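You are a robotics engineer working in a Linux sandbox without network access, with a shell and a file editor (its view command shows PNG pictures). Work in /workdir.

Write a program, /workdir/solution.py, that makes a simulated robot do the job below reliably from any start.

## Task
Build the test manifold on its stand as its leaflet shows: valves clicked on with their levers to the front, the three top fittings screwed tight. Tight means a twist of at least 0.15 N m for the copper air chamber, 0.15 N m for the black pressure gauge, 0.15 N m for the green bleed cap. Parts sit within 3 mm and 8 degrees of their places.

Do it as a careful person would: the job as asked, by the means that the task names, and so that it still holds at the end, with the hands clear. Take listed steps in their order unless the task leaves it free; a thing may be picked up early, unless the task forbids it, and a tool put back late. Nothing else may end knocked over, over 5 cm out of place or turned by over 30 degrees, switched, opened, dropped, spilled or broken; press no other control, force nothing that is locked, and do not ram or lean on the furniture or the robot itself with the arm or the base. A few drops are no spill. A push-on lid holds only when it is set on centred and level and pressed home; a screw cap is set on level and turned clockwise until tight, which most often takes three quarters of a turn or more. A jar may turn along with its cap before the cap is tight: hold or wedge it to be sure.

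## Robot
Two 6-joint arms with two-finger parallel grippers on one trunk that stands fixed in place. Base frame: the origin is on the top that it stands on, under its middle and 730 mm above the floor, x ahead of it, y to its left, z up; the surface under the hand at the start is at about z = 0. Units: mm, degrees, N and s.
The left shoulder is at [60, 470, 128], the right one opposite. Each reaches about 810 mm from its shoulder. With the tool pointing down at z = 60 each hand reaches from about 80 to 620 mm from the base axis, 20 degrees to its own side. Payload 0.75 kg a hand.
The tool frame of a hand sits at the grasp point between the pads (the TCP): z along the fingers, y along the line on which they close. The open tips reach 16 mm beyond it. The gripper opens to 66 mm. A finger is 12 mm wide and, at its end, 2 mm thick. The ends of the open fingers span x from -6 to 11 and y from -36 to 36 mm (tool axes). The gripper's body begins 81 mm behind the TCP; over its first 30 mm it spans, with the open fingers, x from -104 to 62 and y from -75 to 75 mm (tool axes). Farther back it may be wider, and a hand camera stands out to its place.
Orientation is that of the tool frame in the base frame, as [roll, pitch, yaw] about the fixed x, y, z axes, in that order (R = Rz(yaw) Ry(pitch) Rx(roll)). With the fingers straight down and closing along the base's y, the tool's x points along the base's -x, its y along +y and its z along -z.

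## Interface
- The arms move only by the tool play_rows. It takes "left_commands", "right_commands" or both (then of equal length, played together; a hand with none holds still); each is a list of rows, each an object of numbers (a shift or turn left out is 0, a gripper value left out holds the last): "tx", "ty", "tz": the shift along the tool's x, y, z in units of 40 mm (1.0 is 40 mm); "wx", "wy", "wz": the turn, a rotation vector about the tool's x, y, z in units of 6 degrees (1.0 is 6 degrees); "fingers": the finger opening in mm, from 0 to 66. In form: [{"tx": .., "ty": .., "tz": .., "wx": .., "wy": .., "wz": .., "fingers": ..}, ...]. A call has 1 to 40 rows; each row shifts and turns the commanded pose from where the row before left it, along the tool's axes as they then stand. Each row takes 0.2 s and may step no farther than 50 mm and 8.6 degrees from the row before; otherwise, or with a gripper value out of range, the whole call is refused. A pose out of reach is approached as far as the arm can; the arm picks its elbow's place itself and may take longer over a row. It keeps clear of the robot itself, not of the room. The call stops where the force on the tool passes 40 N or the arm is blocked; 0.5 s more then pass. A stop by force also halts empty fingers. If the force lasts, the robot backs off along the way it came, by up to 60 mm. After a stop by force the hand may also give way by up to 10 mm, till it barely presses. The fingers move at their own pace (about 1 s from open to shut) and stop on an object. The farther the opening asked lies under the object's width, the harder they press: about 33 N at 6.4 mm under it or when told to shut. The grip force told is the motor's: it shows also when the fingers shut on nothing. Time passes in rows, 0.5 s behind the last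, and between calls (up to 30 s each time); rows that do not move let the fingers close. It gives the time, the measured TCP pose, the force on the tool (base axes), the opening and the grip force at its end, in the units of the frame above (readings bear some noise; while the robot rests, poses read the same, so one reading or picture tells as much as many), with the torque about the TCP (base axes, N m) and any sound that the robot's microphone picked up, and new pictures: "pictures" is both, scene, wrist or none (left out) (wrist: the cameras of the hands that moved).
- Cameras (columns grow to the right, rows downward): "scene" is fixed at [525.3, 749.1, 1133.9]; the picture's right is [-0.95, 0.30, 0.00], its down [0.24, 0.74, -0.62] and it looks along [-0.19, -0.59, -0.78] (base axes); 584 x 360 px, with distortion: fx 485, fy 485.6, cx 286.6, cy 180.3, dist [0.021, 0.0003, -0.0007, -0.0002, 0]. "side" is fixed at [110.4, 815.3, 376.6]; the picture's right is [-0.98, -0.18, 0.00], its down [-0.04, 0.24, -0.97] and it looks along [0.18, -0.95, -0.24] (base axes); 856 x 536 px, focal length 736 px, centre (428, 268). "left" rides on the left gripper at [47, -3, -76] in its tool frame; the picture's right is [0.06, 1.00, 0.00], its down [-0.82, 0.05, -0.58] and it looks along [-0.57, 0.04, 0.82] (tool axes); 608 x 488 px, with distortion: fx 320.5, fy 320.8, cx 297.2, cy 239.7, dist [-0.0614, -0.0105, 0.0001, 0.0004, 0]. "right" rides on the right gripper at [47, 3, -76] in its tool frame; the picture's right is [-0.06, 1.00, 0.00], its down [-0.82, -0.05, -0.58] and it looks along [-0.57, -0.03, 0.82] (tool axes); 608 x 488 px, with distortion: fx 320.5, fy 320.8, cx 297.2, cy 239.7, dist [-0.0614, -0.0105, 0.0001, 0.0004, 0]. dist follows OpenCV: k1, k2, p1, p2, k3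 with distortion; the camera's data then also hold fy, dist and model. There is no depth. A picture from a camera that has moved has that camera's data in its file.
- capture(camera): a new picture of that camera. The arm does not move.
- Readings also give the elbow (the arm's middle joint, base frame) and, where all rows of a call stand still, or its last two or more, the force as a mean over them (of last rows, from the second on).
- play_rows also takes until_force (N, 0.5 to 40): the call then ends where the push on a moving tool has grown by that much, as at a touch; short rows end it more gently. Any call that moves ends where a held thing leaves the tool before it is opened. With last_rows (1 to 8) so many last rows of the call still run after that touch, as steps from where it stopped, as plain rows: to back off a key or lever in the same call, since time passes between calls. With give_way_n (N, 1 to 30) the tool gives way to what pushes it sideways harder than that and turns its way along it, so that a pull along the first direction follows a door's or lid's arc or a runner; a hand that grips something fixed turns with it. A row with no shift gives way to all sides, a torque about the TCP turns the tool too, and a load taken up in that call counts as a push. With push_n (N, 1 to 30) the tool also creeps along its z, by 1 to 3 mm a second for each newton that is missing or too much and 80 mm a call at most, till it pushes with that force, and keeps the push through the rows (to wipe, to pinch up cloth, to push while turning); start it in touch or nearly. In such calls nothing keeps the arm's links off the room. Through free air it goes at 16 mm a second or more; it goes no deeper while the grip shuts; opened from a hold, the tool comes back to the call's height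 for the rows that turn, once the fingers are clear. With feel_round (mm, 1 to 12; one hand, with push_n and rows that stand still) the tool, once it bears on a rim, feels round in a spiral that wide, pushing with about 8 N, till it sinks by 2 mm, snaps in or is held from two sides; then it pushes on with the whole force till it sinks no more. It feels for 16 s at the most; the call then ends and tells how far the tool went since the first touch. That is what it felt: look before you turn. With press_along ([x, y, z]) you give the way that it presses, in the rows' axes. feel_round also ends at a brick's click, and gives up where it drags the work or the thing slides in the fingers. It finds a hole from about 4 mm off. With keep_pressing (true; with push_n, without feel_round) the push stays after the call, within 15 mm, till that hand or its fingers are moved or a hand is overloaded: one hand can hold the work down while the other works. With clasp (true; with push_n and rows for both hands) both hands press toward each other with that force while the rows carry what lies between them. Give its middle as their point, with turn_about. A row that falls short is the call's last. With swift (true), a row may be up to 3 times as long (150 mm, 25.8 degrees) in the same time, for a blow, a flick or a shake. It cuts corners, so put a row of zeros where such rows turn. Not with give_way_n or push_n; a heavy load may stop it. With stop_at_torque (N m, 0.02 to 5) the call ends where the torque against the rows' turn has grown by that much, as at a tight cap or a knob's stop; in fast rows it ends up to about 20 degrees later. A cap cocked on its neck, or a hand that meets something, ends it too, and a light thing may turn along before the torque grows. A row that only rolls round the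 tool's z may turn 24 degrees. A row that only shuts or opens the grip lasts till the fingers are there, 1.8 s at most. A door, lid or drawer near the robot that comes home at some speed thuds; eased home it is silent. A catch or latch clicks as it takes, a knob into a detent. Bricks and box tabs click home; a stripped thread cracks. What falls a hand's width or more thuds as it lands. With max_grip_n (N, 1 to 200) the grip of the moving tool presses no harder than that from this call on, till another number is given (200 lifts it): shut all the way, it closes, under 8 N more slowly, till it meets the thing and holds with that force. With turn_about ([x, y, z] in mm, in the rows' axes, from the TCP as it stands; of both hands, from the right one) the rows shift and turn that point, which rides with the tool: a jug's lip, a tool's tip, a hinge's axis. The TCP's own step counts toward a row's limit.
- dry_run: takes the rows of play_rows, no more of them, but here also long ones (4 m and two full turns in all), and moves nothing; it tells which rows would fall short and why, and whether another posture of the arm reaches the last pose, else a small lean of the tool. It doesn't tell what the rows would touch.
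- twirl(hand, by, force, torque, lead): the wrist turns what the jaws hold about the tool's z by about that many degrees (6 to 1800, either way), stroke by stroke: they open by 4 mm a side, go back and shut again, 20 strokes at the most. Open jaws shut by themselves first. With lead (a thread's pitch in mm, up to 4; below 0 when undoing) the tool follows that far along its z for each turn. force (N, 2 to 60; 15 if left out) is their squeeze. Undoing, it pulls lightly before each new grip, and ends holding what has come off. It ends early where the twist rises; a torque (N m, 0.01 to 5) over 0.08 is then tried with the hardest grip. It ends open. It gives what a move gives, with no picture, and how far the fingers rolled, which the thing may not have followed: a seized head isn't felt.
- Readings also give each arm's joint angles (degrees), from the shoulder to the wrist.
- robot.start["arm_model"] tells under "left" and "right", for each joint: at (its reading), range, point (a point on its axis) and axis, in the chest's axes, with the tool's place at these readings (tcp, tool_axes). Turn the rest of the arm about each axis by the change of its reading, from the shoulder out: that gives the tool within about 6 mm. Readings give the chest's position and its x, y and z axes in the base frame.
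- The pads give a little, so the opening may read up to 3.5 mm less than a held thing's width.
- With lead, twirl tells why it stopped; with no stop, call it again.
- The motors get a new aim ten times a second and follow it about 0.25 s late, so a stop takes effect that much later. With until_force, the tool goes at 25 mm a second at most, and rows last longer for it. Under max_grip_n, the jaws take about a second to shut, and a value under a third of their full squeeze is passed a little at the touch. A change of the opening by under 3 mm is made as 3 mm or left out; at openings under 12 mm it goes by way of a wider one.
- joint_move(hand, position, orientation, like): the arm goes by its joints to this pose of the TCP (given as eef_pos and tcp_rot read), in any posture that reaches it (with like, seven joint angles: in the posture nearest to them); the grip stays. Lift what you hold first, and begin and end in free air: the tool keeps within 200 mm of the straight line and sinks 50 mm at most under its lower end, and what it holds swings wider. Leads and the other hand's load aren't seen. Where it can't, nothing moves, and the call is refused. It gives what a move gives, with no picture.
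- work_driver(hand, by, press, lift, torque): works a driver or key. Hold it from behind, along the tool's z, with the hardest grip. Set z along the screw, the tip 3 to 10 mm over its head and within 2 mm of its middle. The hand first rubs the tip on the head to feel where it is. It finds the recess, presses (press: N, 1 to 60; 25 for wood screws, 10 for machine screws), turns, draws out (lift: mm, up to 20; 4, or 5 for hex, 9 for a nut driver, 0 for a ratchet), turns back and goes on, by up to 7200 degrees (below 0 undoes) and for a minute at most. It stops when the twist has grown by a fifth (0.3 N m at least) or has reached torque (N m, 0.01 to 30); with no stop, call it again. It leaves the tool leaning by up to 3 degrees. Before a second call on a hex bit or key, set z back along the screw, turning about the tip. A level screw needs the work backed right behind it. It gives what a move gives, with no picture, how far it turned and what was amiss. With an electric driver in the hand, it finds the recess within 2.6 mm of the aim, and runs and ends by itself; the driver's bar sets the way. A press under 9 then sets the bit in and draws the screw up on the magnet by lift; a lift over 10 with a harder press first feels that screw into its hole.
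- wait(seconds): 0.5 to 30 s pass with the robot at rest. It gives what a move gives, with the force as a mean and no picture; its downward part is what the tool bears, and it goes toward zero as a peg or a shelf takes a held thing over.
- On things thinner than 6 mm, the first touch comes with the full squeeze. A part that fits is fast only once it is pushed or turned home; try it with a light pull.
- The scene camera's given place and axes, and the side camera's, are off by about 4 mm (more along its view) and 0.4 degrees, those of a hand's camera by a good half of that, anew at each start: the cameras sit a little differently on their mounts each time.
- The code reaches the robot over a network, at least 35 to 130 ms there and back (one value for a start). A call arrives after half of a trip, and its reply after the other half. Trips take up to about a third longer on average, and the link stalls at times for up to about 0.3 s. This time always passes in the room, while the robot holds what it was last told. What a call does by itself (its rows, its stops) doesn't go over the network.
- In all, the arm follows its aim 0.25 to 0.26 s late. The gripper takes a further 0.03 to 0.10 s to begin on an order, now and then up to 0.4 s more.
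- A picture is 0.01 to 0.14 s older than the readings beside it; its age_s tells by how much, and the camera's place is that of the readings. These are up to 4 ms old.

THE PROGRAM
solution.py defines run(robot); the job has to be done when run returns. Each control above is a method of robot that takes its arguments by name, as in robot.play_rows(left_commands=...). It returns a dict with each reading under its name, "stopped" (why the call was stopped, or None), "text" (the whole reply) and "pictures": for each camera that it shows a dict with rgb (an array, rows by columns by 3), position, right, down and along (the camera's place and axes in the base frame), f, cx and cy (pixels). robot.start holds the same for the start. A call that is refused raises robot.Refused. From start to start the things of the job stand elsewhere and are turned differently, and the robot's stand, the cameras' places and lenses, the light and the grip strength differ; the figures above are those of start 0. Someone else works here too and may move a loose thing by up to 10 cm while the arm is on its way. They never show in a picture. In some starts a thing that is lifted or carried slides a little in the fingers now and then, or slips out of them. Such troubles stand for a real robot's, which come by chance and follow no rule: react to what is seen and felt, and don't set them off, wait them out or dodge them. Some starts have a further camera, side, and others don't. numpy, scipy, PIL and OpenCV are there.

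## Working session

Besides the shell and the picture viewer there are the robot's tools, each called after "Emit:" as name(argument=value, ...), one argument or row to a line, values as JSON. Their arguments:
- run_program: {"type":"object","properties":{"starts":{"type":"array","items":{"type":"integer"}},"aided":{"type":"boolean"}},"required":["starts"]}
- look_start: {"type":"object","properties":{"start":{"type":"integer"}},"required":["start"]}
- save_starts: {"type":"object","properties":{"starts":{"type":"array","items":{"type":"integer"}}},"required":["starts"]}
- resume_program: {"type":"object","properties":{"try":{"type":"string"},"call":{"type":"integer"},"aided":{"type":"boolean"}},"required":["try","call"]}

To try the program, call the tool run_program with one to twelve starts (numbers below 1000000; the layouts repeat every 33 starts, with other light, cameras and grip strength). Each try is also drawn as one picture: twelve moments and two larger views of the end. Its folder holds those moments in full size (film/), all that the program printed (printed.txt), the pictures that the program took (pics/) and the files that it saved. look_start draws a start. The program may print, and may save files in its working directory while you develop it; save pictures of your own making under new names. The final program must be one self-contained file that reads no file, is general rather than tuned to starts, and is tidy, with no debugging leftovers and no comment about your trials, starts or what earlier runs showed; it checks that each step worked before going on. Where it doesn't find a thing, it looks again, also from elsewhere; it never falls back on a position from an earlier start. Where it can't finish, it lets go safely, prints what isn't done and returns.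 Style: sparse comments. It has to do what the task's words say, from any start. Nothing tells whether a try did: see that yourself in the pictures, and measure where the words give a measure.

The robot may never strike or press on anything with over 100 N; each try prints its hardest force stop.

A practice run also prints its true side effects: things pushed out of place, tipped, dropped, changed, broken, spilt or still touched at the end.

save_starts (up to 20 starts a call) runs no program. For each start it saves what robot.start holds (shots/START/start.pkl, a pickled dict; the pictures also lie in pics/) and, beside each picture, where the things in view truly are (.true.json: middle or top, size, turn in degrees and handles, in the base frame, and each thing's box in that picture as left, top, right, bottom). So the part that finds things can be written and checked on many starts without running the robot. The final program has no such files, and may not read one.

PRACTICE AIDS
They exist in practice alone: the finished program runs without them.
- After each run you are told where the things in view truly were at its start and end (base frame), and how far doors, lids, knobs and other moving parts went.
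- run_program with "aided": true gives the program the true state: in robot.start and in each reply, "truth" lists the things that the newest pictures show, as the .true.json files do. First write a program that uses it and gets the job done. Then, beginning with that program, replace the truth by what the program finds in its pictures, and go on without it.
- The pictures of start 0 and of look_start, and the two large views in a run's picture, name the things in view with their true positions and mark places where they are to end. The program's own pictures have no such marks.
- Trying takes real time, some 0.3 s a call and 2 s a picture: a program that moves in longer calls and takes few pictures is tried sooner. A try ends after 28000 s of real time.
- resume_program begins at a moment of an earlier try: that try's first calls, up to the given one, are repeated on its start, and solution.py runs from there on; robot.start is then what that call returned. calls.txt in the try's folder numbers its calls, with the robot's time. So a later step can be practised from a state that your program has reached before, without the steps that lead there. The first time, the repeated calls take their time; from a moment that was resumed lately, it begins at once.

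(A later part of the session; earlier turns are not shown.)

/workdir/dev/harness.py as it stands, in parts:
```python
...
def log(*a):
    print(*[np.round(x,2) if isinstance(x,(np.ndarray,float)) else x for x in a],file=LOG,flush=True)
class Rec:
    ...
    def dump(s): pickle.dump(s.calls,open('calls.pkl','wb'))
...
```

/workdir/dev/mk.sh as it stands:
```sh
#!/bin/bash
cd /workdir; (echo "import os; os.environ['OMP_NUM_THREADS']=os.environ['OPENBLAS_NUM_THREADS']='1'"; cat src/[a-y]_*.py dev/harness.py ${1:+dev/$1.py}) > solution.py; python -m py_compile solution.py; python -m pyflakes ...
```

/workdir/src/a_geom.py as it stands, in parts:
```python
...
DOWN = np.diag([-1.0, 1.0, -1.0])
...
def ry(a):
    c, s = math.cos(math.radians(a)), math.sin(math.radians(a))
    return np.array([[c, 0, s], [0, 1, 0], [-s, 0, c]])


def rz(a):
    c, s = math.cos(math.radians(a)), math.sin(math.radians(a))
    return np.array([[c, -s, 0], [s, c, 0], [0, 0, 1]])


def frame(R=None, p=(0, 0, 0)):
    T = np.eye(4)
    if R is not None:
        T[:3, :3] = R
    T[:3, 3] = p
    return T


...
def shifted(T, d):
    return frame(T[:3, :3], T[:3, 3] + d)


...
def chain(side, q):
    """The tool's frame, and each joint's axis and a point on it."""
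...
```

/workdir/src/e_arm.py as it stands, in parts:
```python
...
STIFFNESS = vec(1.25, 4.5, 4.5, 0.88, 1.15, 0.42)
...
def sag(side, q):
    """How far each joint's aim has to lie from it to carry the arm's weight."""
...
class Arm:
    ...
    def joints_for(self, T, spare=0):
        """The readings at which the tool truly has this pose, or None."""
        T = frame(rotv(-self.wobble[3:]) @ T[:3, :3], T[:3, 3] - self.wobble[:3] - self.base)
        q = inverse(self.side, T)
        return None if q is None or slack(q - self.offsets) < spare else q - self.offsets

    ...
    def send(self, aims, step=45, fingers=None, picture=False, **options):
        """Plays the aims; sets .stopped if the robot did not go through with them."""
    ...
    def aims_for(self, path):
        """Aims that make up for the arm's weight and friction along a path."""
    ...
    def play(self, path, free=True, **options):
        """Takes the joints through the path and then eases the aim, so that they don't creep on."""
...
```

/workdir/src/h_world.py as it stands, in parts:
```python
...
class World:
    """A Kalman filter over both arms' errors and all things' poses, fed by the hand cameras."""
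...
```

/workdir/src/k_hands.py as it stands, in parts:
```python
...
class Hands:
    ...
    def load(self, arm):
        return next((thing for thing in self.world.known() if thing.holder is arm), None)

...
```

View /workdir/v/m.png

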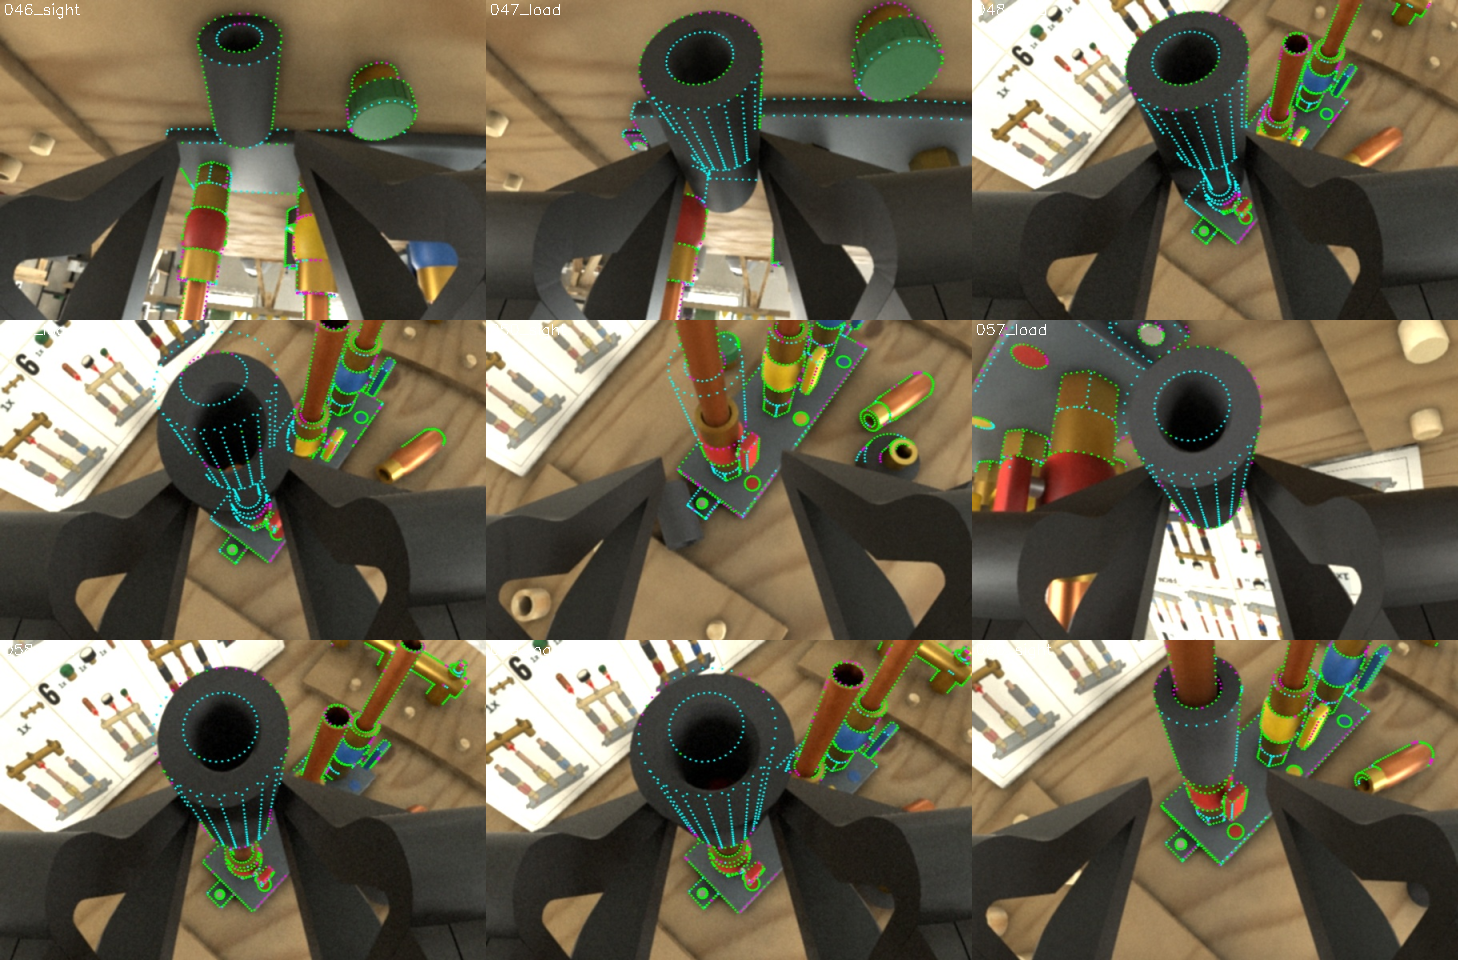

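```bash
cd /workdir; L=runs/027_start4/log.txt; n=$(grep -n 'pick pipe 1' $L | head -1 | cut -d: -f1); sed -n "$n,$((n+9))p" $L | cut -c1-220; python - <<'E'
import pickle,numpy as np
c=pickle.load(open('runs/027_start4/calls.pkl','rb'))
for n,name,k,r in c[175:190]+c[935:950]:
    print(n,name,k,r['right_eef_pos'],r['right_tcp_rot'],r['right_ft_force'],r['right_finger_gap'],r['stopped'])
E
sed -n '677,700p' $L | cut -c1-220
```

```text
  pick pipe 1 1.03 right (7.6, 33, -30, 0)
  photo 21 sight call 177 pipe1 0.92/76/0.9
TROUBLE Trouble('the right hand met something') call 182 ['install', 'fetch', 'take', 'settle']
checkpoint trouble 182 353.9 real 461 cpu 88
  pick pipe 1 1.03 right (7.6, 33, -30, 0)
  photo 22 sight call 187 pipe1 0.94/75/0.5
  grip pipe 1 15.2 14.6 32.9
  photo 23 load call 196 pipe1 0.99/88/1.1
  onward 0.71 None [-0.93 -0.36 41.3 ] [ 0.48  0.   -0.88]
checkpoint hover 197 382.5 real 489 cpu 91
176 play_rows {'pictures': 'none'} [356.4, 76.4, 156.3] [178.3, 30.3, -129.3] [-0.8, -0.5, -0.8] 27.3 None
177 play_rows {'pictures': 'wrist'} [357.4, 77.1, 156.9] [178.4, 30.6, -129.2] [1.5, 2.0, 0.2] 27.3 None
178 play_rows {'pictures': 'none'} [360.8, 87.1, 133.2] [177.5, 30.7, -130.0] [-0.9, -1.1, -2.0] 27.3 None
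179 play_rows {'pictures': 'none'} [372.2, 96.8, 109.9] [177.7, 30.6, -130.2] [-2.2, -2.8, -0.9] 27.3 None
180 play_rows {'pictures': 'none'} [371.4, 98.6, 105.1] [177.5, 30.4, -129.7] [-0.7, -0.7, -1.1] 27.3 None
181 play_rows {'pictures': 'none'} [376.2, 98.7, 109.3] [177.5, 31.1, -129.9] [2.2, 3.6, 0.1] 27.3 None
182 play_rows {'pictures': 'none'} [370.5, 95.8, 102.2] [177.8, 29.7, -129.9] [1.1, -0.4, -0.2] 27.3 None
183 play_rows {'pictures': 'none'} [370.5, 95.8, 102.5] [177.8, 29.7, -129.9] [-0.1, 0.4, -0.3] 27.3 None
184 play_rows {'pictures': 'none'} [370.9, 96.5, 102.8] [177.8, 29.9, -129.9] [2.1, 3.5, 1.6] 27.3 None
185 play_rows {'pictures': 'none'} [353.8, 74.7, 153.7] [177.9, 30.2, -129.5] [0.5, 1.6, 1.0] 27.3 None
186 play_rows {'pictures': 'none'} [353.0, 75.4, 152.7] [177.6, 29.7, -129.7] [-0.7, -3.0, -1.7] 27.3 None
187 play_rows {'pictures': 'wrist'} [353.0, 75.4, 152.9] [177.6, 29.7, -129.7] [-0.4, -2.2, -1.5] 27.3 None
188 play_rows {'pictures': 'none'} [361.2, 87.8, 133.9] [177.3, 30.8, -130.0] [1.0, 1.9, 0.6] 27.3 None
189 play_rows {'pictures': 'none'} [363.0, 85.3, 133.5] [177.4, 30.7, -130.1] [0.1, 1.8, 0.0] 27.3 None
190 play_rows {'pictures': 'none'} [372.4, 94.6, 107.2] [177.8, 30.3, -129.8] [-0.7, -2.5, -1.3] 27.3 None
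936 play_rows {'pictures': 'wrist'} [263.2, -63.1, 277.0] [-179.2, 17.0, 154.5] [-0.9, -1.6, -0.7] 65.6 None
937 play_rows {'pictures': 'none'} [263.2, -63.0, 277.2] [-179.2, 17.0, 154.4] [0.0, -0.4, -1.8] 65.6 None
938 play_rows {'pictures': 'none'} [263.4, -63.1, 277.5] [-179.3, 17.0, 154.4] [-1.1, -0.1, -0.8] 65.6 None
939 play_rows {'pictures': 'none'} [357.9, -105.4, 313.6] [176.9, -0.5, -176.4] [2.6, 2.8, 2.1] 38.6 None
940 play_rows {'pictures': 'wrist'} [357.9, -105.4, 313.6] [176.9, -0.5, -176.4] [1.9, 2.6, 1.7] 38.6 None
941 play_rows {'pictures': 'none'} [355.9, -107.4, 285.0] [177.2, -2.0, -175.3] [3.7, 4.6, 4.0] 38.6 None
942 play_rows {'pictures': 'none'} [357.8, -109.9, 285.1] [177.3, -2.1, -175.4] [0.1, -0.2, -1.3] 38.6 None
943 play_rows {'pictures': 'none'} [357.4, -109.5, 289.3] [176.8, -1.8, -175.3] [2.0, 1.4, 1.3] 38.6 None
944 play_rows {'pictures': 'none'} [357.4, -109.2, 291.5] [176.8, -1.9, -175.2] [-2.9, -4.2, -3.0] 38.6 None
945 play_rows {'pictures': 'none'} [357.6, -109.0, 292.0] [176.8, -1.8, -175.2] [-3.5, -4.4, -3.8] 38.6 None
946 play_rows {'pictures': 'none'} [357.7, -108.9, 292.0] [176.8, -1.8, -175.2] [-4.5, -4.5, -3.7] 38.6 None
947 play_rows {'pictures': 'none'} [358.4, -109.4, 305.7] [176.8, -1.6, -174.9] [-3.4, -3.2, -3.5] 38.6 None
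948 play_rows {'pictures': 'none'} [361.4, -108.5, 308.5] [177.5, -1.6, -174.9] [2.3, 2.1, 2.5] 38.6 None
949 play_rows {'pictures': 'wrist'} [361.3, -108.6, 308.0] [177.6, -1.7, -174.9] [2.0, 2.0, 2.5] 38.6 None
950 play_rows {'pictures': 'none'} [358.3, -109.5, 284.7] [177.2, -1.9, -175.5] [1.8, 1.0, 0.6] 38.6 None
  turn True 65.67 1085.67 0.27 [-0.27 -0.09  0.36] [4.39 2.88 5.14]
  photo 115 sight call 934 yellow 0.78/57/0.5 sleeve1 0.72/13/1.0 header 0.68/52/0.6 gauge 0.88/60/0.6 chamber 0.46/90/1.2
  error chamber 0.68 6.14 0.1
  photo 116 sight call 936 stand 0.87/189/0.4 chamber* 0.91/89/1.9
  error chamber 4.36 2.4 0.7
TROUBLE Trouble('the chamber is not in its place') call 936 ['install', 'inspect']
checkpoint trouble 936 1768.7 real 2497 cpu 153
  photo 117 sight call 940 stand 0.76/190/0.7 chamber 0.86/89/2.9
TROUBLE Trouble('the right hand met something') call 944 ['install', 'take_in_place', 'take', 'settle']
checkpoint trouble 944 1783.6 real 2509 cpu 154
  photo 118 sight call 949 stand 0.71/184/0.4 chamber 0.73/86/0.7
  grip chamber 26.2 25.7 33.7
  push 0 1.21 [-2.05 -0.63] [-0.   -0.01] [2.45 2.87 2.16]
  push 4 1.12 [-1.87 -0.52] [-0.   -0.01] [1.56 2.71 2.67]
  reply right 1801.1 stopped in row 2 (right hand): the torque grew by the amount asked; the commanded pose is now the measured one
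  turn True 7.5 7.5 -0.23 [-0.14  0.11 -0.16] [0.5 2.1 0.1]
  turn True 11.5 11.5 0.26 [ 0.01 -0.01  0.33] [-2.37 -2.71  5.51]
  turn True 15.5 15.5 0.25 [-0.04 -0.02  0.32] [-2.32 -3.07  5.65]
  photo 119 sight call 962 blue 0.82/64/0.7 sleeve1 0.67/17/1.0 sleeve2 0.72/19/1.3 header 0.81/81/0.4 gauge 0.98/42/0.4 stand 0.77/191/1.9 chamber 0.83/89/1.6
  error chamber 1.08 1.09 0.43
checkpoint step12 962 1810.1 real 2551 cpu 157
  photo 120 review call 966 pipe2 0.88/29/0.8 sleeve1 0.89/57/0.4 sleeve2 0.97/43/0.9 header 0.90/123/0.8 cap* 0.96/26/0.4 gauge 0.79/94/0.4 chamber 0.98/63/0.5
  photo 121 review call 966 pipe2 0.93/29/0.4 sleeve1 0.97/27/0.2 sleeve2 0.94/49/0.8 header 0.98/164/1.8 cap 0.92/41/0.5 gauge 0.76/95/0.6 chamber 0.74/62/0.4
  error red 0.28 -0.04 1.15
```

```bash
cd /workdir; L=runs/027_start0/log.txt;  grep -vE '^  (push|peck|best|mount)' $L | cut -c1-190 | head -90
```

```text
  leaflet 0.875803 [560. -20.]
lost [] stand [352.04 -92.16]
checkpoint survey 36 64.6 real 123 cpu 58
  spot header [  80. -172.   32.] 102.53
  pick header 0.0 right (12.8, 0, -90, 0, 0)
  photo 1 sight call 39 red 0.94/46/0.9 blue 0.92/121/1.0 red 0.89/87/0.5 blue 0.93/91/0.6 sleeve2 0.94/51/0.6 stand 0.75/260/0.5 header 0.78/112/0.9
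  grip header 25.6 26.6 33.2
  photo 2 load call 45 header 0.73/114/2.1
  onward 0.0 None [ 3.53 -0.09  7.63] [ 0.02 -0.01 -1.  ]
  photo 3 load call 47 stand 0.83/68/0.9 header 0.69/127/0.7
  photo 4 sight call 56 stand 0.80/96/0.7 header 0.92/131/0.7
  pick red 10.0 None None
  spot pipe 1 [ 176. -196.   50.] 97.66
  pick pipe 1 0.52 left (7.6, 33, -30, 0)
  photo 5 sight call 59 stand 0.59/101/0.7 pipe1 0.95/76/1.5
  grip pipe 1 15.2 14.3 33.4
  photo 6 load call 65 pipe1 0.98/86/0.9
  onward 0.35 None [-1.67 -0.05 40.06] [ 0.47 -0.   -0.88]
  photo 7 load call 67 pipe1 0.97/86/0.4
  photo 8 sight call 75 stand 0.84/141/1.5 pipe1 0.97/93/0.4
TROUBLE Cramped('there is no way to take the red') call 75 ['install', 'fetch']
checkpoint trouble 75 182.4 real 248 cpu 85
  pick red 10.0 None None
  spot pipe 2 [ -16. -148.   50.] 95.16
  pick pipe 2 0.87 left (7.6, 33, 30, 0)
  photo 9 sight call 79 pipe2 0.77/41/1.2
  grip pipe 2 15.2 14.3 33.1
  photo 10 load call 87 pipe2 0.78/41/0.2 pipe3 0.83/37/1.1 pipe2* 0.82/33/2.4
  onward 1.5 (7.6, -33, 180, 0) [ 4.62 -0.05 49.41] [-0.4  -0.   -0.92]
  photo 11 load call 89 pipe2 0.67/32/0.3
  photo 12 load call 91 pipe2 0.17/55/0.5
  photo 13 load call 94 pipe2 0.20/63/0.3
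TROUBLE Trouble('the pipe 2 is not seen in the hand') call 94 ['install', 'put_aside', 'fetch', 'hand_over']
checkpoint trouble 94 247.6 real 337 cpu 112
  spot pipe 2 [ -40. -148.    8.] 99.76
  photo 14 load call 98 pipe2 0.85/29/0.0
  onward 1.76 (7.6, -33, 90, 3.5) [ 4.63 -0.02 49.63] [-0.4  -0.   -0.92]
  photo 15 load call 101 pipe2 0.91/30/0.3
  photo 16 load call 103 pipe2* 0.99/52/1.3
TROUBLE Trouble('the pipe 2 has slid in the fingers') call 103 ['install', 'choose', 'put_aside', 'fetch', 'hand_over']
checkpoint trouble 103 300.2 real 440 cpu 157
  spot pipe 2 [ -40. -172.    8.] 99.34
  photo 17 load call 106 pipe2 0.93/31/1.2
  onward 1.77 (7.6, -33, 90, 3.5) [ 4.84  0.25 50.1 ] [-0.55 -0.03 -0.84]
  photo 18 load call 109 pipe2 0.91/27/0.7
  photo 19 load call 111 pipe2 0.98/52/1.9
  photo 20 load call 113 pipe2 1.00/52/0.8
  grip pipe 2 15.2 14.3 33.4
  photo 21 load call 120 pipe2 0.70/44/0.4
  photo 22 load call 121 pipe2 1.00/40/1.0
  onward 0.3 None [ 12.23  -0.09 -34.03] [-1.   -0.01 -0.01]
  photo 23 load call 124 pipe2 1.00/40/0.5
  photo 24 sight call 132 pipe2 1.00/53/1.3
  pick red 10.0 None None
  spot sleeve 2 [ -40. -292.   27.] 95.27
  pick sleeve 2 0.55 right (16.8, 15, 30, 0)
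  photo 25 sight call 134 sleeve2 0.85/49/0.9
  grip sleeve 2 33.6 26.2 4.0
  photo 26 load call 142 sleeve2 0.64/52/2.8
  onward 0.46 None [ 4.37 -0.23 18.98] [-0.65  0.01 -0.76]
  photo 27 load call 144 sleeve2 0.64/50/0.5
  photo 28 sight call 153 sleeve2* 0.88/65/1.7
TROUBLE Cramped('there is no way to take the red') call 153 ['install', 'fetch']
checkpoint trouble 153 438.5 real 648 cpu 214
  pick red 10.0 None None
TROUBLE Cramped('there is no way to take the red') call 155 ['install', 'fetch']
checkpoint trouble 155 441.0 real 651 cpu 216
  pick red 10.0 None None
TROUBLE Cramped('there is no way to take the red') call 157 ['install', 'fetch']
checkpoint trouble 157 445.1 real 655 cpu 218
  pick red 10.0 None None
TROUBLE Cramped('there is no way to take the red') call 159 ['install', 'fetch']
checkpoint trouble 159 449.2 real 660 cpu 219
  pick red 10.0 None None
TROUBLE Cramped('there is no way to take the red') call 161 ['install', 'fetch']
checkpoint trouble 161 453.2 real 664 cpu 221
STOPPED there is no way to take the red
END [('red', 80.0, 65), ('yellow', 0, 65), ('blue', -80.0, 65), ('pipe', 80.0, 130), ('pipe', 0, 130), ('pipe', -80.0, 130), ('sleeve', 80.0, 127), ('sleeve', -80.0, 127), ('header', 0, 192)
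```

```bash
cd /workdir; ls runs/027_start4 | grep -v '^p[0-9]\|^ck_'; sed -n '178,184p' runs/027_start4/calls.txt | cut -c1-400; ls dev; python - <<'E'
import pickle
c=pickle.load(open('runs/027_start4/calls.pkl','rb'))
print(c[181][3]['text'])
print(c[181][3].keys())
E
```

```text
calls.pkl
calls.txt
film
film.png
log.txt
pics
printed.txt
solution.py
178 346.9 s play_rows
179 348.9 s play_rows
180 350.5 s play_rows
181 352.3 s play_rows
182 353.9 s play_rows
183 355.1 s play_rows
184 356.3 s play_rows
arm.pkl
armfit.py
armfit2.py
cal.pkl
cal2.pkl
calib.py
common.py
dimfit.py
dims.json
err0.py
exp_act.py
exp_cal.py
exp_feel.py
exp_fing.py
exp_head.py
exp_ik.py
exp_screw.py
exp_screw2.py
exp_screw3.py
exp_seat.py
exp_slv.py
exp_stiff.py
exp_survey.py
fing.py
fing2.py
gt0.pkl
gt12.pkl
gt13.pkl
gt14.pkl
gt19.pkl
gt22.pkl
gt24.pkl
gt26.pkl
gt27.pkl
gt31.pkl
gt4.pkl
gt7.pkl
harness.py
kin0.py
l1.txt
l2.txt
lab0.npy
lab12.npy
lab13.npy
lab14.npy
lab19.npy
lab22.npy
lab24.npy
lab26.npy
lab27.npy
lab31.npy
lab4.npy
lab7.npy
label.py
last.sh
lib.py
mk.sh
mos.py
parts_dims.py
replay.py
sfm.py
sfm10.pkl
stiff.py
stiff2.py
survey_design.py
t.py
t10.py
t11.py
t2.py
t3.py
t4.py
t5.py
t6.py
t7.py
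t8.py
t9.py
train.py
time: 353.9
left_eef_pos: [225.8, 345.7, 269.3]
left_tcp_rot: [-178.6, -1.2, 154.0]
left_ft_force: [0.2, -0.2, 0.0]
left_ft_torque: [-0.03, -0.02, 0.02]
left_finger_gap: 38.3
left_finger_force: 0.1
left_joint angles: [35.4, -27.5, 0.0, 108.4, 1.6, 100.1, 9.6]
left_elbow: [-10.0, 520.0, 422.0]
right_eef_pos: [370.5, 95.8, 102.2]
right_tcp_rot: [177.8, 29.7, -129.9]
right_ft_force: [1.1, -0.4, -0.2]
right_ft_torque: [-0.05, 0.04, -0.01]
right_finger_gap: 27.3
right_finger_force: 0.0
right_joint angles: [62.5, 43.2, 0.0, 52.6, -4.8, 54.8, 13.4]
right_elbow: [174.9, -249.0, 306.0]
right joints allow a turn about the tool's z of: [160.0, -180.0]
chest position: [-0.0, 0.0, 127.9]
chest axes: [[1.0, 0.0, 0.0], [0.0, 1.0, 0.0], [0.0, 0.0, 1.0]]
dict_keys(['stopped', 'text', 'time', 'left_eef_pos', 'left_tcp_rot', 'left_ft_force', 'left_ft_torque', 'left_finger_gap', 'left_finger_force', 'left_joint angles', 'left_elbow', 'right_eef_pos', 'right_tcp_rot', 'right_ft_force', 'right_ft_torque', 'right_finger_gap', 'right_finger_force', 'right_joint angles', 'right_elbow', "right joints allow a turn about the tool's z of", 'chest position', 'chest axes'])
```

```bash
cd /workdir; cat > dev/exp_aim.py <<'E'

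def run(robot):
    robot=Rec(robot);w=World(robot);out=[];rng=np.random.default_rng(0)
    arm=w.right
    for P in [frame(rz(50)@ry(-30)@DOWN,(370,60,190)),frame(DOWN,(357,-107,300)),frame(DOWN,(330,-200,170)),frame(rz(40)@DOWN,(230,-380,170)),frame(rz(-20)@ry(-20)@DOWN,(480,-330,200))]:
        q=arm.joints_for(P)
        if q is None: log('no',P);continue
        arm.play([q]*3)
        for k in range(26):
            q=arm.joints_for(shifted(P,rng.normal(0,1,3)*(2 if k%2 else 7)))
            if q is None: continue
            q0=arm.q;aims=arm.aims_for([q])
            r=arm.send(aims*4)
            out.append(('move',q0,q,arm.aim,arm.q,arm.force,arm.torque,r['right_ft_force'],'right_mean force' in r))
            if k%3==0:
                r=arm.send([arm.aim-arm.lag]*4);arm.lag=np.zeros(6)
                out.append(('ease',q0,q,arm.aim,arm.q,arm.force,arm.torque,r['right_ft_force'],'right_mean force' in r))
        out.append(None)
    log(r['text'])
    pickle.dump(out,open('aim.pkl','wb'))
E
dev/mk.sh exp_aim
```

```text
(no output)
```

Emit:
run_program(
  starts=[4,0],
)

```text
start 4: the program ran to its end; ended at 243 s after 176 calls; force stops 1, the hardest at 40 N; side effects: none; picture: runs/028_start4/film.png
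truly, at the start (base frame, mm): copper pipe middle [487.0, 110.0, 62.0], turned -86.0 degrees; copper pipe middle [431.0, 105.0, 62.0], turned -86.0 degrees; copper pipe middle [376.0, 101.0, 62.0], turned -86.0 degrees; foam pipe sleeve middle [176.0, -192.0, 27.0], turned -20.0 degrees; foam pipe sleeve middle [450.0, -142.0, 16.0], turned -94.0 degrees; brass header middle [408.0, -454.0, 44.0], turned -178.0 degrees; red shut-off valve middle [402.0, 21.0, 47.0], turned -86.0 degrees; yellow shut-off valve middle [207.0, 29.0, 19.0], turned 137.0 degrees; blue shut-off valve middle [477.0, 27.0, 47.0], turned -86.0 degrees; copper air chamber middle [265.0, -261.0, 14.0], turned -19.0 degrees; black pressure gauge middle [242.0, -198.0, 19.0], turned -123.0 degrees; green bleed cap middle [439.0, -210.0, 14.0], turned 101.0 degrees; pipe peg board middle [376.0, 61.0, 15.0], turned -86.0 degrees; fittings peg board middle [348.0, -445.0, 11.0], turned -82.0 degrees; blue touch-up pot middle [355.0, 275.0, 24.0], turned -90.0 degrees; owners label middle [470.0, 285.0, 75.0], turned -90.0 degrees
truly, at the end (base frame, mm): copper pipe middle [487.0, 110.0, 62.0], turned -86.0 degrees; copper pipe middle [431.0, 105.0, 62.0], turned -86.0 degrees; copper pipe middle [376.0, 101.0, 62.0], turned -86.0 degrees; foam pipe sleeve middle [176.0, -192.0, 27.0], turned -20.0 degrees; foam pipe sleeve middle [450.0, -142.0, 16.0], turned -94.0 degrees; brass header middle [408.0, -454.0, 44.0], turned -178.0 degrees; red shut-off valve middle [402.0, 21.0, 47.0], turned -86.0 degrees; yellow shut-off valve middle [207.0, 29.0, 19.0], turned 137.0 degrees; blue shut-off valve middle [477.0, 27.0, 47.0], turned -86.0 degrees; copper air chamber middle [265.0, -261.0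, 14.0], turned -19.0 degrees; black pressure gauge middle [242.0, -198.0, 19.0], turned -123.0 degrees; green bleed cap middle [439.0, -210.0, 14.0], turned 101.0 degrees; pipe peg board middle [376.0, 61.0, 15.0], turned -86.0 degrees; leaflet middle [642.0, -182.0, 133.0], turned -90.0 degrees; owners label middle [470.0, 285.0, 75.0], turned -90.0 degrees; fittings peg board middle [348.0, -445.0, 11.0], turned -82.0 degrees

start 0: the program ran to its end; ended at 253 s after 176 calls; force stops 0; side effects: none; picture: runs/028_start0/film.png
truly, at the start (base frame, mm): copper pipe middle [498.0, 239.0, 62.0], turned -81.0 degrees; copper pipe middle [443.0, 230.0, 62.0], turned -81.0 degrees; copper pipe middle [388.0, 221.0, 62.0], turned -81.0 degrees; foam pipe sleeve middle [174.0, 25.0, 27.0], turned 79.0 degrees; foam pipe sleeve middle [325.0, 137.0, 39.0], turned 22.0 degrees; brass header middle [332.0, -225.0, 44.0], turned 87.0 degrees; red shut-off valve middle [381.0, 143.0, 26.0], turned -135.0 degrees; yellow shut-off valve middle [174.0, 132.0, 14.0], turned -6.0 degrees; blue shut-off valve middle [495.0, 155.0, 47.0], turned -81.0 degrees; copper air chamber middle [561.0, -380.0, 14.0], turned 143.0 degrees; black pressure gauge middle [430.0, -406.0, 19.0], turned 121.0 degrees; green bleed cap middle [186.0, -380.0, 14.0], turned 79.0 degrees; pipe peg board middle [391.0, 181.0, 15.0], turned -81.0 degrees; fittings peg board middle [333.0, -322.0, 11.0], turned -79.0 degrees; blue touch-up pot middle [355.0, 375.0, 24.0], turned -90.0 degrees; owners label middle [470.0, 385.0, 75.0], turned -90.0 degrees
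truly, at the end (base frame, mm): copper pipe middle [498.0, 239.0, 62.0], turned -81.0 degrees; copper pipe middle [443.0, 230.0, 62.0], turned -81.0 degrees; copper pipe middle [388.0, 221.0, 62.0], turned -81.0 degrees; foam pipe sleeve middle [174.0, 25.0, 27.0], turned 79.0 degrees; foam pipe sleeve middle [325.0, 137.0, 39.0], turned 22.0 degrees; brass header middle [332.0, -225.0, 44.0], turned 87.0 degrees; red shut-off valve middle [381.0, 143.0, 26.0], turned -135.0 degrees; yellow shut-off valve middle [174.0, 132.0, 14.0], turned -6.0 degrees; blue shut-off valve middle [495.0, 155.0, 47.0], turned -81.0 degrees; copper air chamber middle [561.0, -380.0, 14.0], turned 143.0 degrees; black pressure gauge middle [430.0, -406.0, 19.0], turned 121.0 degrees; green bleed cap middle [186.0, -380.0, 14.0], turned 79.0 degrees; fittings peg board middle [333.0, -322.0, 11.0], turned -79.0 degrees; pipe peg board middle [391.0, 181.0, 15.0], turned -81.0 degrees; blue touch-up pot middle [355.0, 375.0, 24.0], turned -90.0 degrees; owners label middle [470.0, 385.0, 75.0], turned -90.0 degrees
```

```bash
cd /workdir/dev; export OMP_NUM_THREADS=1 OPENBLAS_NUM_THREADS=1; tail -22 ../runs/028_start0/log.txt | cut -c1-150 | head -12; cat > t12.py <<'E'
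from lib import *
import sys
def jt(q,F,M):
    T,axes,points=chain('right',q)
    return ((np.cross(T[:3,3]-points,F)/1000+M)*axes).sum(1)
for s in (0,):
    D=pickle.load(open(f'/workdir/runs/028_start{s}/aim.pkl','rb'))
    k=0
    for d in D[:76]:
        if d is None: print();continue
        kind,q0,qt,aim,q,F,M,F1,mean=d
        print(kind[0],'way',qt-q0,'err',q-qt,'d',aim-q-sag('right',q),'f',-jt(q,F,M)/STIFFNESS)
E
python t12.py | sed 's/ \+/ /g' | cut -c1-190
```

```text
time: 252.6
left_eef_pos: [319.5, 151.2, 249.4]
left_tcp_rot: [178.8, -0.8, 179.6]
left_ft_force: [0.3, 0.2, 0.9]
left_mean force: [-0.22, 0.2, 0.25]
left_ft_torque: [0.02, 0.0, 0.0]
left_finger_gap: 66.1
left_finger_force: 0.1
left_joint angles: [50.9, 11.6, 0.0, 70.9, -0.2, 98.9, 50.5]
left_elbow: [135.0, 378.0, 410.0]
right_eef_pos: [477.9, -332.3, 200.9]
right_tcp_rot: [179.7, 20.2, 159.8]
m way [-0.34 0.32 -0.96 0.11 0.63 -0.4 ] err [-0.42 0.17 -0.04 0.38 -0.2 -0.42] d [ 0.17 0.28 -0.34 -0.3 0.28 0.17] f [-0.01 -0.14 -0.31 -0.06 -0.88 -0.04]
e way [-0.34 0.32 -0.96 0.11 0.63 -0.4 ] err [-0.39 0.21 -0.15 0.28 -0.01 -0.36] d [ 0.39 -0.21 0.15 -0.29 0.01 0.36] f [ 0.05 -0.08 -0.16 -0.02 -0.41 -0.03]
m way [ 0.44 -0.41 1.22 -0.36 -0.84 0.53] err [-0.33 0.49 -0.1 0.07 -0.1 -0.19] d [ 0.58 -0.94 0.48 -0.17 0.02 0.44] f [0.08 0.07 0.26 0.08 0.81 0.07]
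m way [-0.12 2.63 -4.25 0.24 1.27 -0.45] err [-0.27 0.11 0.17 -0. -0.39 -0.03] d [ 0.02 0.34 -0.55 0.1 0.47 -0.22] f [ 0.03 -0.16 -0.34 -0.07 -1. -0.02]
m way [ 0.98 -3.66 5.03 -0.47 -1.18 1.01] err [-0.36 1.32 -0.7 0.03 0.19 -0.27] d [ 0.61 -1.76 1.08 -0.13 -0.28 0.51] f [0.03 0.05 0.3 0.09 1. 0.04]
e way [ 0.98 -3.66 5.03 -0.47 -1.18 1.01] err [-0.39 1.24 -0.44 0.01 -0.09 -0.26] d [ 0.39 -1.23 0.44 -0.01 0.09 0.26] f [ 0.04 -0. 0.14 0.08 0.53 0.05]
m way [ 1.74 -3.07 5.24 -0.94 -2.69 2.18] err [-0.2 0.94 -0.11 -0.05 -0. -0.23] d [ 0.45 -1.38 0.49 -0.05 -0.08 0.48] f [-0.09 0. 0.28 0.04 0.94 0.09]
m way [-1.25 1.05 -4.83 1.03 2.75 -1.8 ] err [-0.35 -0.16 0.8 -0.03 -0.74 0.03] d [ 0.1 0.61 -1.18 0.13 0.82 -0.28] f [-0.12 -0.15 -0.34 -0.11 -0.95 -0.09]
m way [ 0.37 2.9 -5.51 0.13 2.69 -0.26] err [-0.31 0.09 0.17 -0.03 -0.35 0.03] d [ 0.56 0.36 -0.55 0.13 0.43 -0.28] f [ 0.15 -0.15 -0.33 -0. -0.98 -0.04]
e way [ 0.37 2.9 -5.51 0.13 2.69 -0.26] err [-0.31 0.19 0.2 0.02 -0.71 -0.32] d [ 0.31 -0.19 -0.2 -0.02 0.71 0.32] f [-0.01 -0.01 0.01 0.02 0.03 0.06]
m way [-0.13 -2.41 3.34 0.15 -0.66 0. ] err [-0.23 0.54 0.48 -0.03 -0.5 -0.09] d [-0.02 -0.98 -0.1 0.13 0.42 0.09] f [-0.26 0.04 0.3 -0.1 1.03 -0.01]
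m way [-0.02 0.35 -0.88 0.14 -0. -0.12] err [-0.13 -0.01 0.35 -0.05 -0.54 0.03] d [-0.12 0.46 -0.73 0.15 0.46 -0.28] f [ 0.05 -0.12 -0.3 -0.04 -0.87 -0.05]
m way [ 0.84 -1.4 1. -0.33 0.67 0.75] err [-0.27 1.01 -0.3 -0.15 -0.18 -0.19] d [ 0.52 -1.45 0.68 0.05 0.26 0.44] f [0.05 0.03 0.28 0.05 0.99 0.02]
e way [ 0.84 -1.4 1. -0.33 0.67 0.75] err [-0.26 0.9 0.04 -0.15 -0.3 -0.15] d [ 0.26 -0.89 -0.04 0.15 0.3 0.15] f [-0.04 0.02 0.22 0.07 0.74 0.13]
m way [ 0.74 -1.73 1.68 -0.17 -0.53 0.81] err [-0.14 1.07 -0.47 -0.13 0.25 -0.09] d [ 0.39 -1.5 0.85 0.03 -0.33 0.34] f [0.11 0.04 0.3 0.09 1.01 0.01]
m way [-0.56 0.5 -2.57 0.59 1.13 -0.87] err [-0.24 -0.15 0.74 0.02 -0.69 -0.07] d [-0.01 0.6 -1.12 0.08 0.77 -0.18] f [ 0.02 -0.13 -0.32 -0.1 -0.92 -0.07]
m way [ 0.72 -0.85 0.07 -0.27 0.94 0.57] err [-0.25 0.95 -0.32 -0.18 0.02 -0.08] d [ 0.5 -1.39 0.38 0.08 0.06 0.32] f [-0.02 -0.03 0.1 0.05 0.39 0.2 ]
e way [ 0.72 -0.85 0.07 -0.27 0.94 0.57] err [-0.25 0.94 -0.16 -0.18 -0.54 -0.05] d [ 0.25 -0.93 0.16 0.19 0.54 0.05] f [0.02 0.1 0.29 0.08 0.88 0.04]
m way [-0.58 -0.37 -0.35 0.63 0.39 -0.85] err [-0.2 0.18 -0.14 -0.11 -0.02 0.06] d [-0.05 -0.63 -0.24 0.21 0.1 -0.31] f [-0.24 -0.21 -0.26 -0.16 -0.57 -0. ]
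m way [ 0. 2.81 -4.85 0.31 1.98 -0.5 ] err [-0.05 0.06 0.45 -0.21 -0.46 0.26] d [-0.19 0.39 -0.83 0.31 0.54 -0.51] f [-0.01 -0.11 -0.3 -0.1 -0.97 -0.05]
m way [ 0.89 -2.15 2.81 -0.29 -0.6 0.78] err [-0.09 0.82 0.13 -0.31 -0.38 0.15] d [ 0.34 -1.27 0.25 0.21 0.3 0.1 ] f [-0.06 0.08 0.32 0.02 1.04 0.03]
e way [ 0.89 -2.15 2.81 -0.29 -0.6 0.78] err [-0.07 0.8 0.19 -0.37 -0.62 0.2 ] d [ 0.07 -0.8 -0.19 0.38 0.62 -0.2 ] f [-0.19 0.06 0.25 -0.01 0.81 0.01]
m way [-0.87 2.89 -6.42 0.99 3.03 -1.5 ] err [-0.39 0.21 -0. 0.32 -0.17 -0.09] d [ 0.14 0.24 -0.38 -0.23 0.25 -0.16] f [-0.13 -0.12 -0.31 -0.1 -1.04 -0.06]
m way [ 1.35 -4.95 8.52 -1.02 -3.49 1.57] err [ 0.01 1.09 -0.28 -0.25 -0.25 0.02] d [ 0.24 -1.53 0.66 0.15 0.17 0.22] f [-0.02 0.04 0.31 0.06 1.03 0.05]
m way [ 0.79 -1.23 0.2 -0.17 0.56 0.82] err [-0.06 0.72 0.46 -0.28 -0.6 0.12] d [ 0.31 -1.16 -0.08 0.19 0.68 0.13] f [0.01 0.03 0.25 0.04 0.87 0.04]
e way [ 0.79 -1.23 0.2 -0.17 0.56 0.82] err [-0.05 0.67 0.49 -0.31 -0.69 0.13] d [ 0.05 -0.67 -0.49 0.31 0.69 -0.13] f [-0.09 -0.05 0.05 -0.05 0.24 -0.04]
m way [-1.24 -0.64 0.29 0.96 -0.26 -1.45] err [-0.24 0.64 0.02 -0.11 -0.33 -0.01] d [-0.01 -1.08 0.36 0.21 0.25 -0.24] f [-0.24 0.08 0.24 -0.08 0.71 -0.07]
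m way [ 0.36 -2.4 0.4 0.11 1.68 -0.02] err [-0.27 0.87 -0.09 -0.12 -0.35 0.07] d [ 0.52 -1.31 0.47 0.23 0.43 -0.32] f [-0.04 0.04 0.3 0.05 1.03 0.04]
m way [ 0.53 1.33 -1.24 -0.07 -0.48 0.33] err [-0.19 0.67 -0.96 0.11 0.47 -0.15] d [ 0.44 -0.21 0.58 -0.12 -0.55 0.4 ] f [ 0.23 -0.1 -0.3 0.11 -0.96 0.15]
e way [ 0.53 1.33 -1.24 -0.07 -0.48 0.33] err [-0.19 0.63 -0.91 0.07 0.06 -0.22] d [ 0.19 -0.63 0.91 -0.07 -0.06 0.22] f [-0.01 0.13 0.21 0.05 0.51 0.06]
m way [-0.52 3.63 -7.5 0.51 3.99 -1.03] err [-0.19 -0.31 0.99 0.08 -0.9 -0.05] d [-0.06 0.76 -1.37 0.01 0.98 -0.2 ] f [ 0.13 -0.18 -0.35 -0.02 -1.08 -0.07]
m way [ 1.21 -4.51 8.02 -0.83 -3.15 1.65] err [-0.07 1.08 -0.49 -0.04 0.14 -0.16] d [ 0.32 -1.52 0.87 -0.06 -0.22 0.41] f [0.08 0.07 0.31 0.09 1. 0.12]
m way [-1.29 -0.34 -2.97 0.9 2.42 -1.64] err [-0.31 0.04 -0.52 0.25 0.22 -0.23] d [ 0.06 -0.49 0.14 -0.15 -0.14 -0.02] f [-0.01 -0.13 -0.23 -0.1 -0.6 -0.18]
e way [-1.29 -0.34 -2.97 0.9 2.42 -1.64] err [-0.31 0.13 -0.28 0.14 -0.29 -0.25] d [ 0.31 -0.13 0.28 -0.14 0.29 0.25] f [-0.03 0.1 0.14 0. 0.34 0. ]
m way [ 1.41 -0.99 3.83 -0.86 -2.28 1.77] err [-0.02 0.77 -0.09 -0.1 0.17 0. ] d [ 0.27 -1.21 0.47 -0. -0.25 0.24] f [0.04 0.04 0.29 0.06 0.99 0.02]

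m way [ 0.28 -0.94 2.13 0.02 -1.06 0.29] err [ 0.06 0.77 0.01 -0.01 -0.14 -0.15] d [ 0.19 -1.2 0.37 0.02 0.05 0.4 ] f [0.09 0.08 0.26 0. 1.04 0.19]
m way [ 1.08 0.63 -3.86 0.01 2.59 1.28] err [-0. 0.35 -0.19 -0.09 -0.22 -0.05] d [ 0.25 0.11 -0.19 0.11 0.3 0.3 ] f [ 0.1 -0.09 -0.22 0.11 -0.92 0.07]
m way [-1.55 0.97 -2.06 0.09 1.14 -1.51] err [ 0.01 -0.3 1.07 -0.02 -0.92 0.2 ] d [-0.26 0.75 -1.45 0.1 1. -0.45] f [-0.07 -0.15 -0.24 -0.04 -0.83 -0.1 ]
e way [-1.55 0.97 -2.06 0.09 1.14 -1.51] err [ 0.03 0.14 -0.04 -0.02 -0.24 0.22] d [-0.03 -0.14 0.04 0.02 0.24 -0.22] f [ 0.19 -0.09 -0.19 0.14 -0.73 -0.12]
m way [ 1.36 1.89 -2.27 0.02 0.53 1.17] err [ 0.03 0.14 0.49 -0.02 -0.77 0.02] d [ 0.22 0.31 -0.87 0.03 0.85 0.23] f [-0. -0.02 -0.02 0.01 -0.09 0.12]
m way [-0.88 -3.25 4.08 0.02 -0.69 -0.87] err [-0.02 0.49 0.42 0.08 -0.21 0.12] d [-0.23 -0.94 -0.04 -0.06 0.13 -0.37] f [-0.16 0.08 0.25 -0.06 1.07 -0.02]
m way [-0.59 -4.11 8.41 -0.08 -5. -0.73] err [-0.13 0.83 0.01 0.07 -0.14 0. ] d [-0.12 -1.26 0.37 -0.13 0.05 -0.25] f [-0.03 0.1 0.29 0.03 1.07 -0.1 ]
e way [-0.59 -4.11 8.41 -0.08 -5. -0.73] err [-0.13 0.79 0.07 0.07 -0.16 -0.01] d [ 0.13 -0.78 -0.07 -0.07 0.16 0. ] f [ 0.06 -0.06 0. 0.02 0.18 -0.07]
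m way [ 0.9 2.55 -8.39 -0.07 5.13 0.78] err [ 0.02 0.37 -0.21 0.02 -0.02 0.13] d [ 0.23 0.09 -0.17 -0.08 0.1 0.12] f [ 0.02 -0.1 -0.22 -0.04 -0.83 0.14]
m way [-0.84 -2.02 2.25 -0.02 -0.37 -0.95] err [ 0.03 1.3 -0.95 -0.17 0.3 0.14] d [-0.28 -1.73 1.33 0.11 -0.38 -0.39] f [-0.07 0.08 0.23 -0.06 0.97 -0.14]
m way [ 0.58 -0.76 1.06 0.17 -0.95 0.47] err [-0.09 0.83 -0.53 0.05 0.12 0.13] d [ 0.34 -1.27 0.91 0.05 -0.2 0.11] f [0.13 0.13 0.25 0.03 0.93 0.12]
e way [ 0.58 -0.76 1.06 0.17 -0.95 0.47] err [-0.14 0.74 -0.13 0.12 -0.26 0.12] d [ 0.14 -0.73 0.13 -0.12 0.26 -0.12] f [-0.08 0.11 0.23 -0.03 0.84 0.09]
m way [ 1.74 -4.03 6.99 -0.12 -3.3 1.48] err [-0.09 0.82 -0.17 0.08 -0.09 0.04] d [ 0.34 -1.26 0.55 -0.18 0.01 0.21] f [0.12 0.08 0.26 0.07 0.96 0.07]
m way [-1.67 3.65 -8.6 -0.08 4.4 -1.8 ] err [-0.18 0.63 -0.94 -0.15 0.47 0.25] d [-0.07 -0.18 0.56 0.05 -0.39 -0.5 ] f [-0.08 -0.1 -0.22 -0.03 -0.84 0.02]
m way [-0.66 2.82 -7.59 0.15 4.61 -1.09] err [-0.01 0.28 -0.02 0.18 -4.96 0.2 ] d [-0.24 0.18 -0.35 -0.08 5.05 -0.43] f [ 0. -0.19 -0.09 0.03 0.4 -0.18]
e way [-0.66 2.82 -7.59 0.15 4.61 -1.09] err [ 0. 0.92 -1.4 0.15 -5.28 0.24] d [-0. -0.91 1.41 -0.15 5.3 -0.22] f [-0.04 -0.22 -0.01 -0. 1.11 -0.06]
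m way [ 0.86 -2.36 5.82 -0.15 2.3 0.63] err [ 0. 0.41 0.57 -0.04 -0.62 -0.02] d [ 0.25 -0.85 -0.19 -0.06 0.7 0.27] f [ 0.08 -0.04 0.14 -0. 0.91 0.21]
m way [-0.06 4.04 -8.59 0.04 4.19 -0.04] err [ 0.06 -0.98 2.36 -0.12 -6.62 -0.02] d [-0.05 1.44 -2.72 0.09 6.72 0.14] f [-0.07 -0.19 -0.06 -0.05 0.6 0.04]
m way [ 0.26 -7.04 12.97 0.12 -0.68 0.34] err [-0.07 0.79 -0.54 -0.05 -0.03 0.01] d [ 0.32 -1.23 0.92 0.15 -0.05 0.24] f [-0.06 0.09 0.25 -0.01 1.02 0.07]
e way [ 0.26 -7.04 12.97 0.12 -0.68 0.34] err [-0.08 0.78 -0.09 -0.09 -0.11 -0.02] d [ 0.08 -0.77 0.09 0.09 0.11 0.02] f [-0.07 0.01 0.06 -0.02 0.27 -0.02]
m way [ 0.92 -2.55 3.69 0.09 -1.72 0.86] err [-0.19 1.03 -0.75 -0.08 0.3 -0.13] d [ 0.44 -1.47 1.13 0.16 -0.38 0.38] f [0.06 0.07 0.26 0. 1.05 0.02]
m way [-0.87 0.84 -3.47 0.08 2.06 -0.93] err [-0.13 -0.03 0.45 -0.02 -0.56 0.06] d [-0.12 0.48 -0.83 0.11 0.64 -0.31] f [-0.07 -0.08 -0.23 -0.01 -0.9 -0.07]
m way [ 0.12 4.42 -8.81 0.02 4.53 -0.08] err [-0.05 1.14 -1.86 -0.05 -2.54 -0.02] d [ 0.29 -0.68 1.49 0.15 2.63 -0.21] f [ 0.04 -0.05 -0.06 0.03 0.08 -0. ]
m way [ 2.28 -5.3 9.43 0.05 -0.86 2.25] err [-0.01 0.3 0.4 0.04 -0.42 -0.09] d [ 0.26 -0.74 -0.02 0.05 0.34 0.34] f [0.02 0.11 0.26 0.02 1.01 0.09]
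m way [-2.26 1.66 -3.57 -0.04 1.62 -2.18] err [-0.24 0.96 -1.56 -0. 0.6 -0.04] d [-0.01 -0.5 1.18 0.02 -0.52 -0.21] f [-0.05 -0.12 -0.22 -0.05 -0.85 -0.02]
e way [-2.26 1.66 -3.57 -0.04 1.62 -2.18] err [-0.24 1.58 -2.53 -0.03 0.66 -0.06] d [ 0.24 -1.57 2.52 0.03 -0.66 0.06] f [ 0.04 0.03 0.07 -0. 0.34 0.14]
m way [-0.14 -5.66 12.73 0.03 -6.79 -0.33] err [ 0.12 0.96 -0.47 -0.01 0.16 0.22] d [-0.37 -1.39 0.85 0.04 -0.24 -0.47] f [-0.08 0.1 0.27 -0.06 0.98 -0.17]
m way [ 0.18 2.18 -8.33 0.01 5.52 0.08] err [-0.13 0.43 -0.34 -0. -0.09 -0.03] d [ 0.38 0.03 -0.04 0.03 0.17 0.13] f [ 0.01 -0.06 -0.19 -0.01 -0.83 0.19]
m way [ 0.47 -2.26 5.33 0. -3.08 0.37] err [-0.04 1.18 -0.92 -0.07 0.46 0.02] d [ 0.29 -1.61 1.3 0.11 -0.54 0.23] f [0.12 0.1 0.26 0.04 1. 0.14]
e way [ 0.47 -2.26 5.33 0. -3.08 0.37] err [-0.03 1.16 -0.52 -0.09 -0.06 0.02] d [ 0.03 -1.14 0.52 0.09 0.06 -0.03] f [-0.05 0.04 0.19 0.01 0.85 0.12]
m way [-0.11 -0.39 -1.47 0.09 1.28 -0.17] err [ 0.11 0.05 -0.04 -0.09 -0.07 0.16] d [-0.33 -0.5 -0.34 0.16 0.15 -0.41] f [-0.04 -0.12 -0.16 0.01 -0.41 -0.07]

m way [-0.53 -0.13 1.25 -0.07 -1.48 -0.51] err [-0.07 -0.02 0.15 -0. 0.02 0.03] d [-0.18 -0.43 0.23 -0.06 -0.1 -0.28] f [-0.12 -0.01 0.21 -0.16 0.53 -0.12]
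e way [-0.53 -0.13 1.25 -0.07 -1.48 -0.51] err [-0.04 -0.03 0.17 -0.07 -0.07 0.07] d [ 0.04 0.03 -0.17 0.07 0.07 -0.07] f [-0.06 -0.02 0.09 -0.07 0.25 -0.07]
m way [ 0.97 -0.91 -0.46 0.07 1.3 0.85] err [-0.28 -0.05 0.26 -0.14 -0.07 -0.25] d [ 0.53 -0.4 -0.64 0.2 0.15 0.5 ] f [ 0.1 -0.14 -0.11 0.13 0.03 0.09]
m way [-0.12 -0.55 -2.06 0.14 2.47 -0.15] err [-0.08 0.09 0.08 -0.07 -0.1 -0.07] d [-0.17 -0.54 -0.46 0.17 0.18 -0.18] f [-0.06 -0.14 -0.1 -0.04 0.05 -0.1 ]
m way [-0.12 1.09 1.44 0.07 -2.6 -0.13] err [-0.25 0.04 -0.17 -0.07 0.19 -0.23] d [-0. 0.41 0.55 0.17 -0.27 -0.02] f [-0.13 0.12 0.11 -0.15 0.03 -0.07]
e way [-0.12 1.09 1.44 0.07 -2.6 -0.13] err [-0.28 0.01 -0.11 -0.14 -0.19 -0.26] d [ 0.28 -0.01 0.11 0.14 0.19 0.26] f [-0.05 0.03 0.11 -0.03 0.24 0.02]
m way [-0.27 2.04 -4.6 0.14 2.85 -0.3 ] err [-0.14 -0.12 0.13 -0.14 -0.16 -0.12] d [-0.11 0.56 -0.51 0.24 0.24 -0.13] f [-0.04 -0.05 -0.23 -0.07 -0.5 -0.12]
m way [ 0.85 -1.82 3.71 0.14 -1.75 0.83] err [-0.34 0.28 -0.17 -0.14 0.18 -0.32] d [ 0.59 -0.72 0.55 0.25 -0.26 0.57] f [ 0.2 -0.01 0.21 0.17 0.56 -0.02]
```

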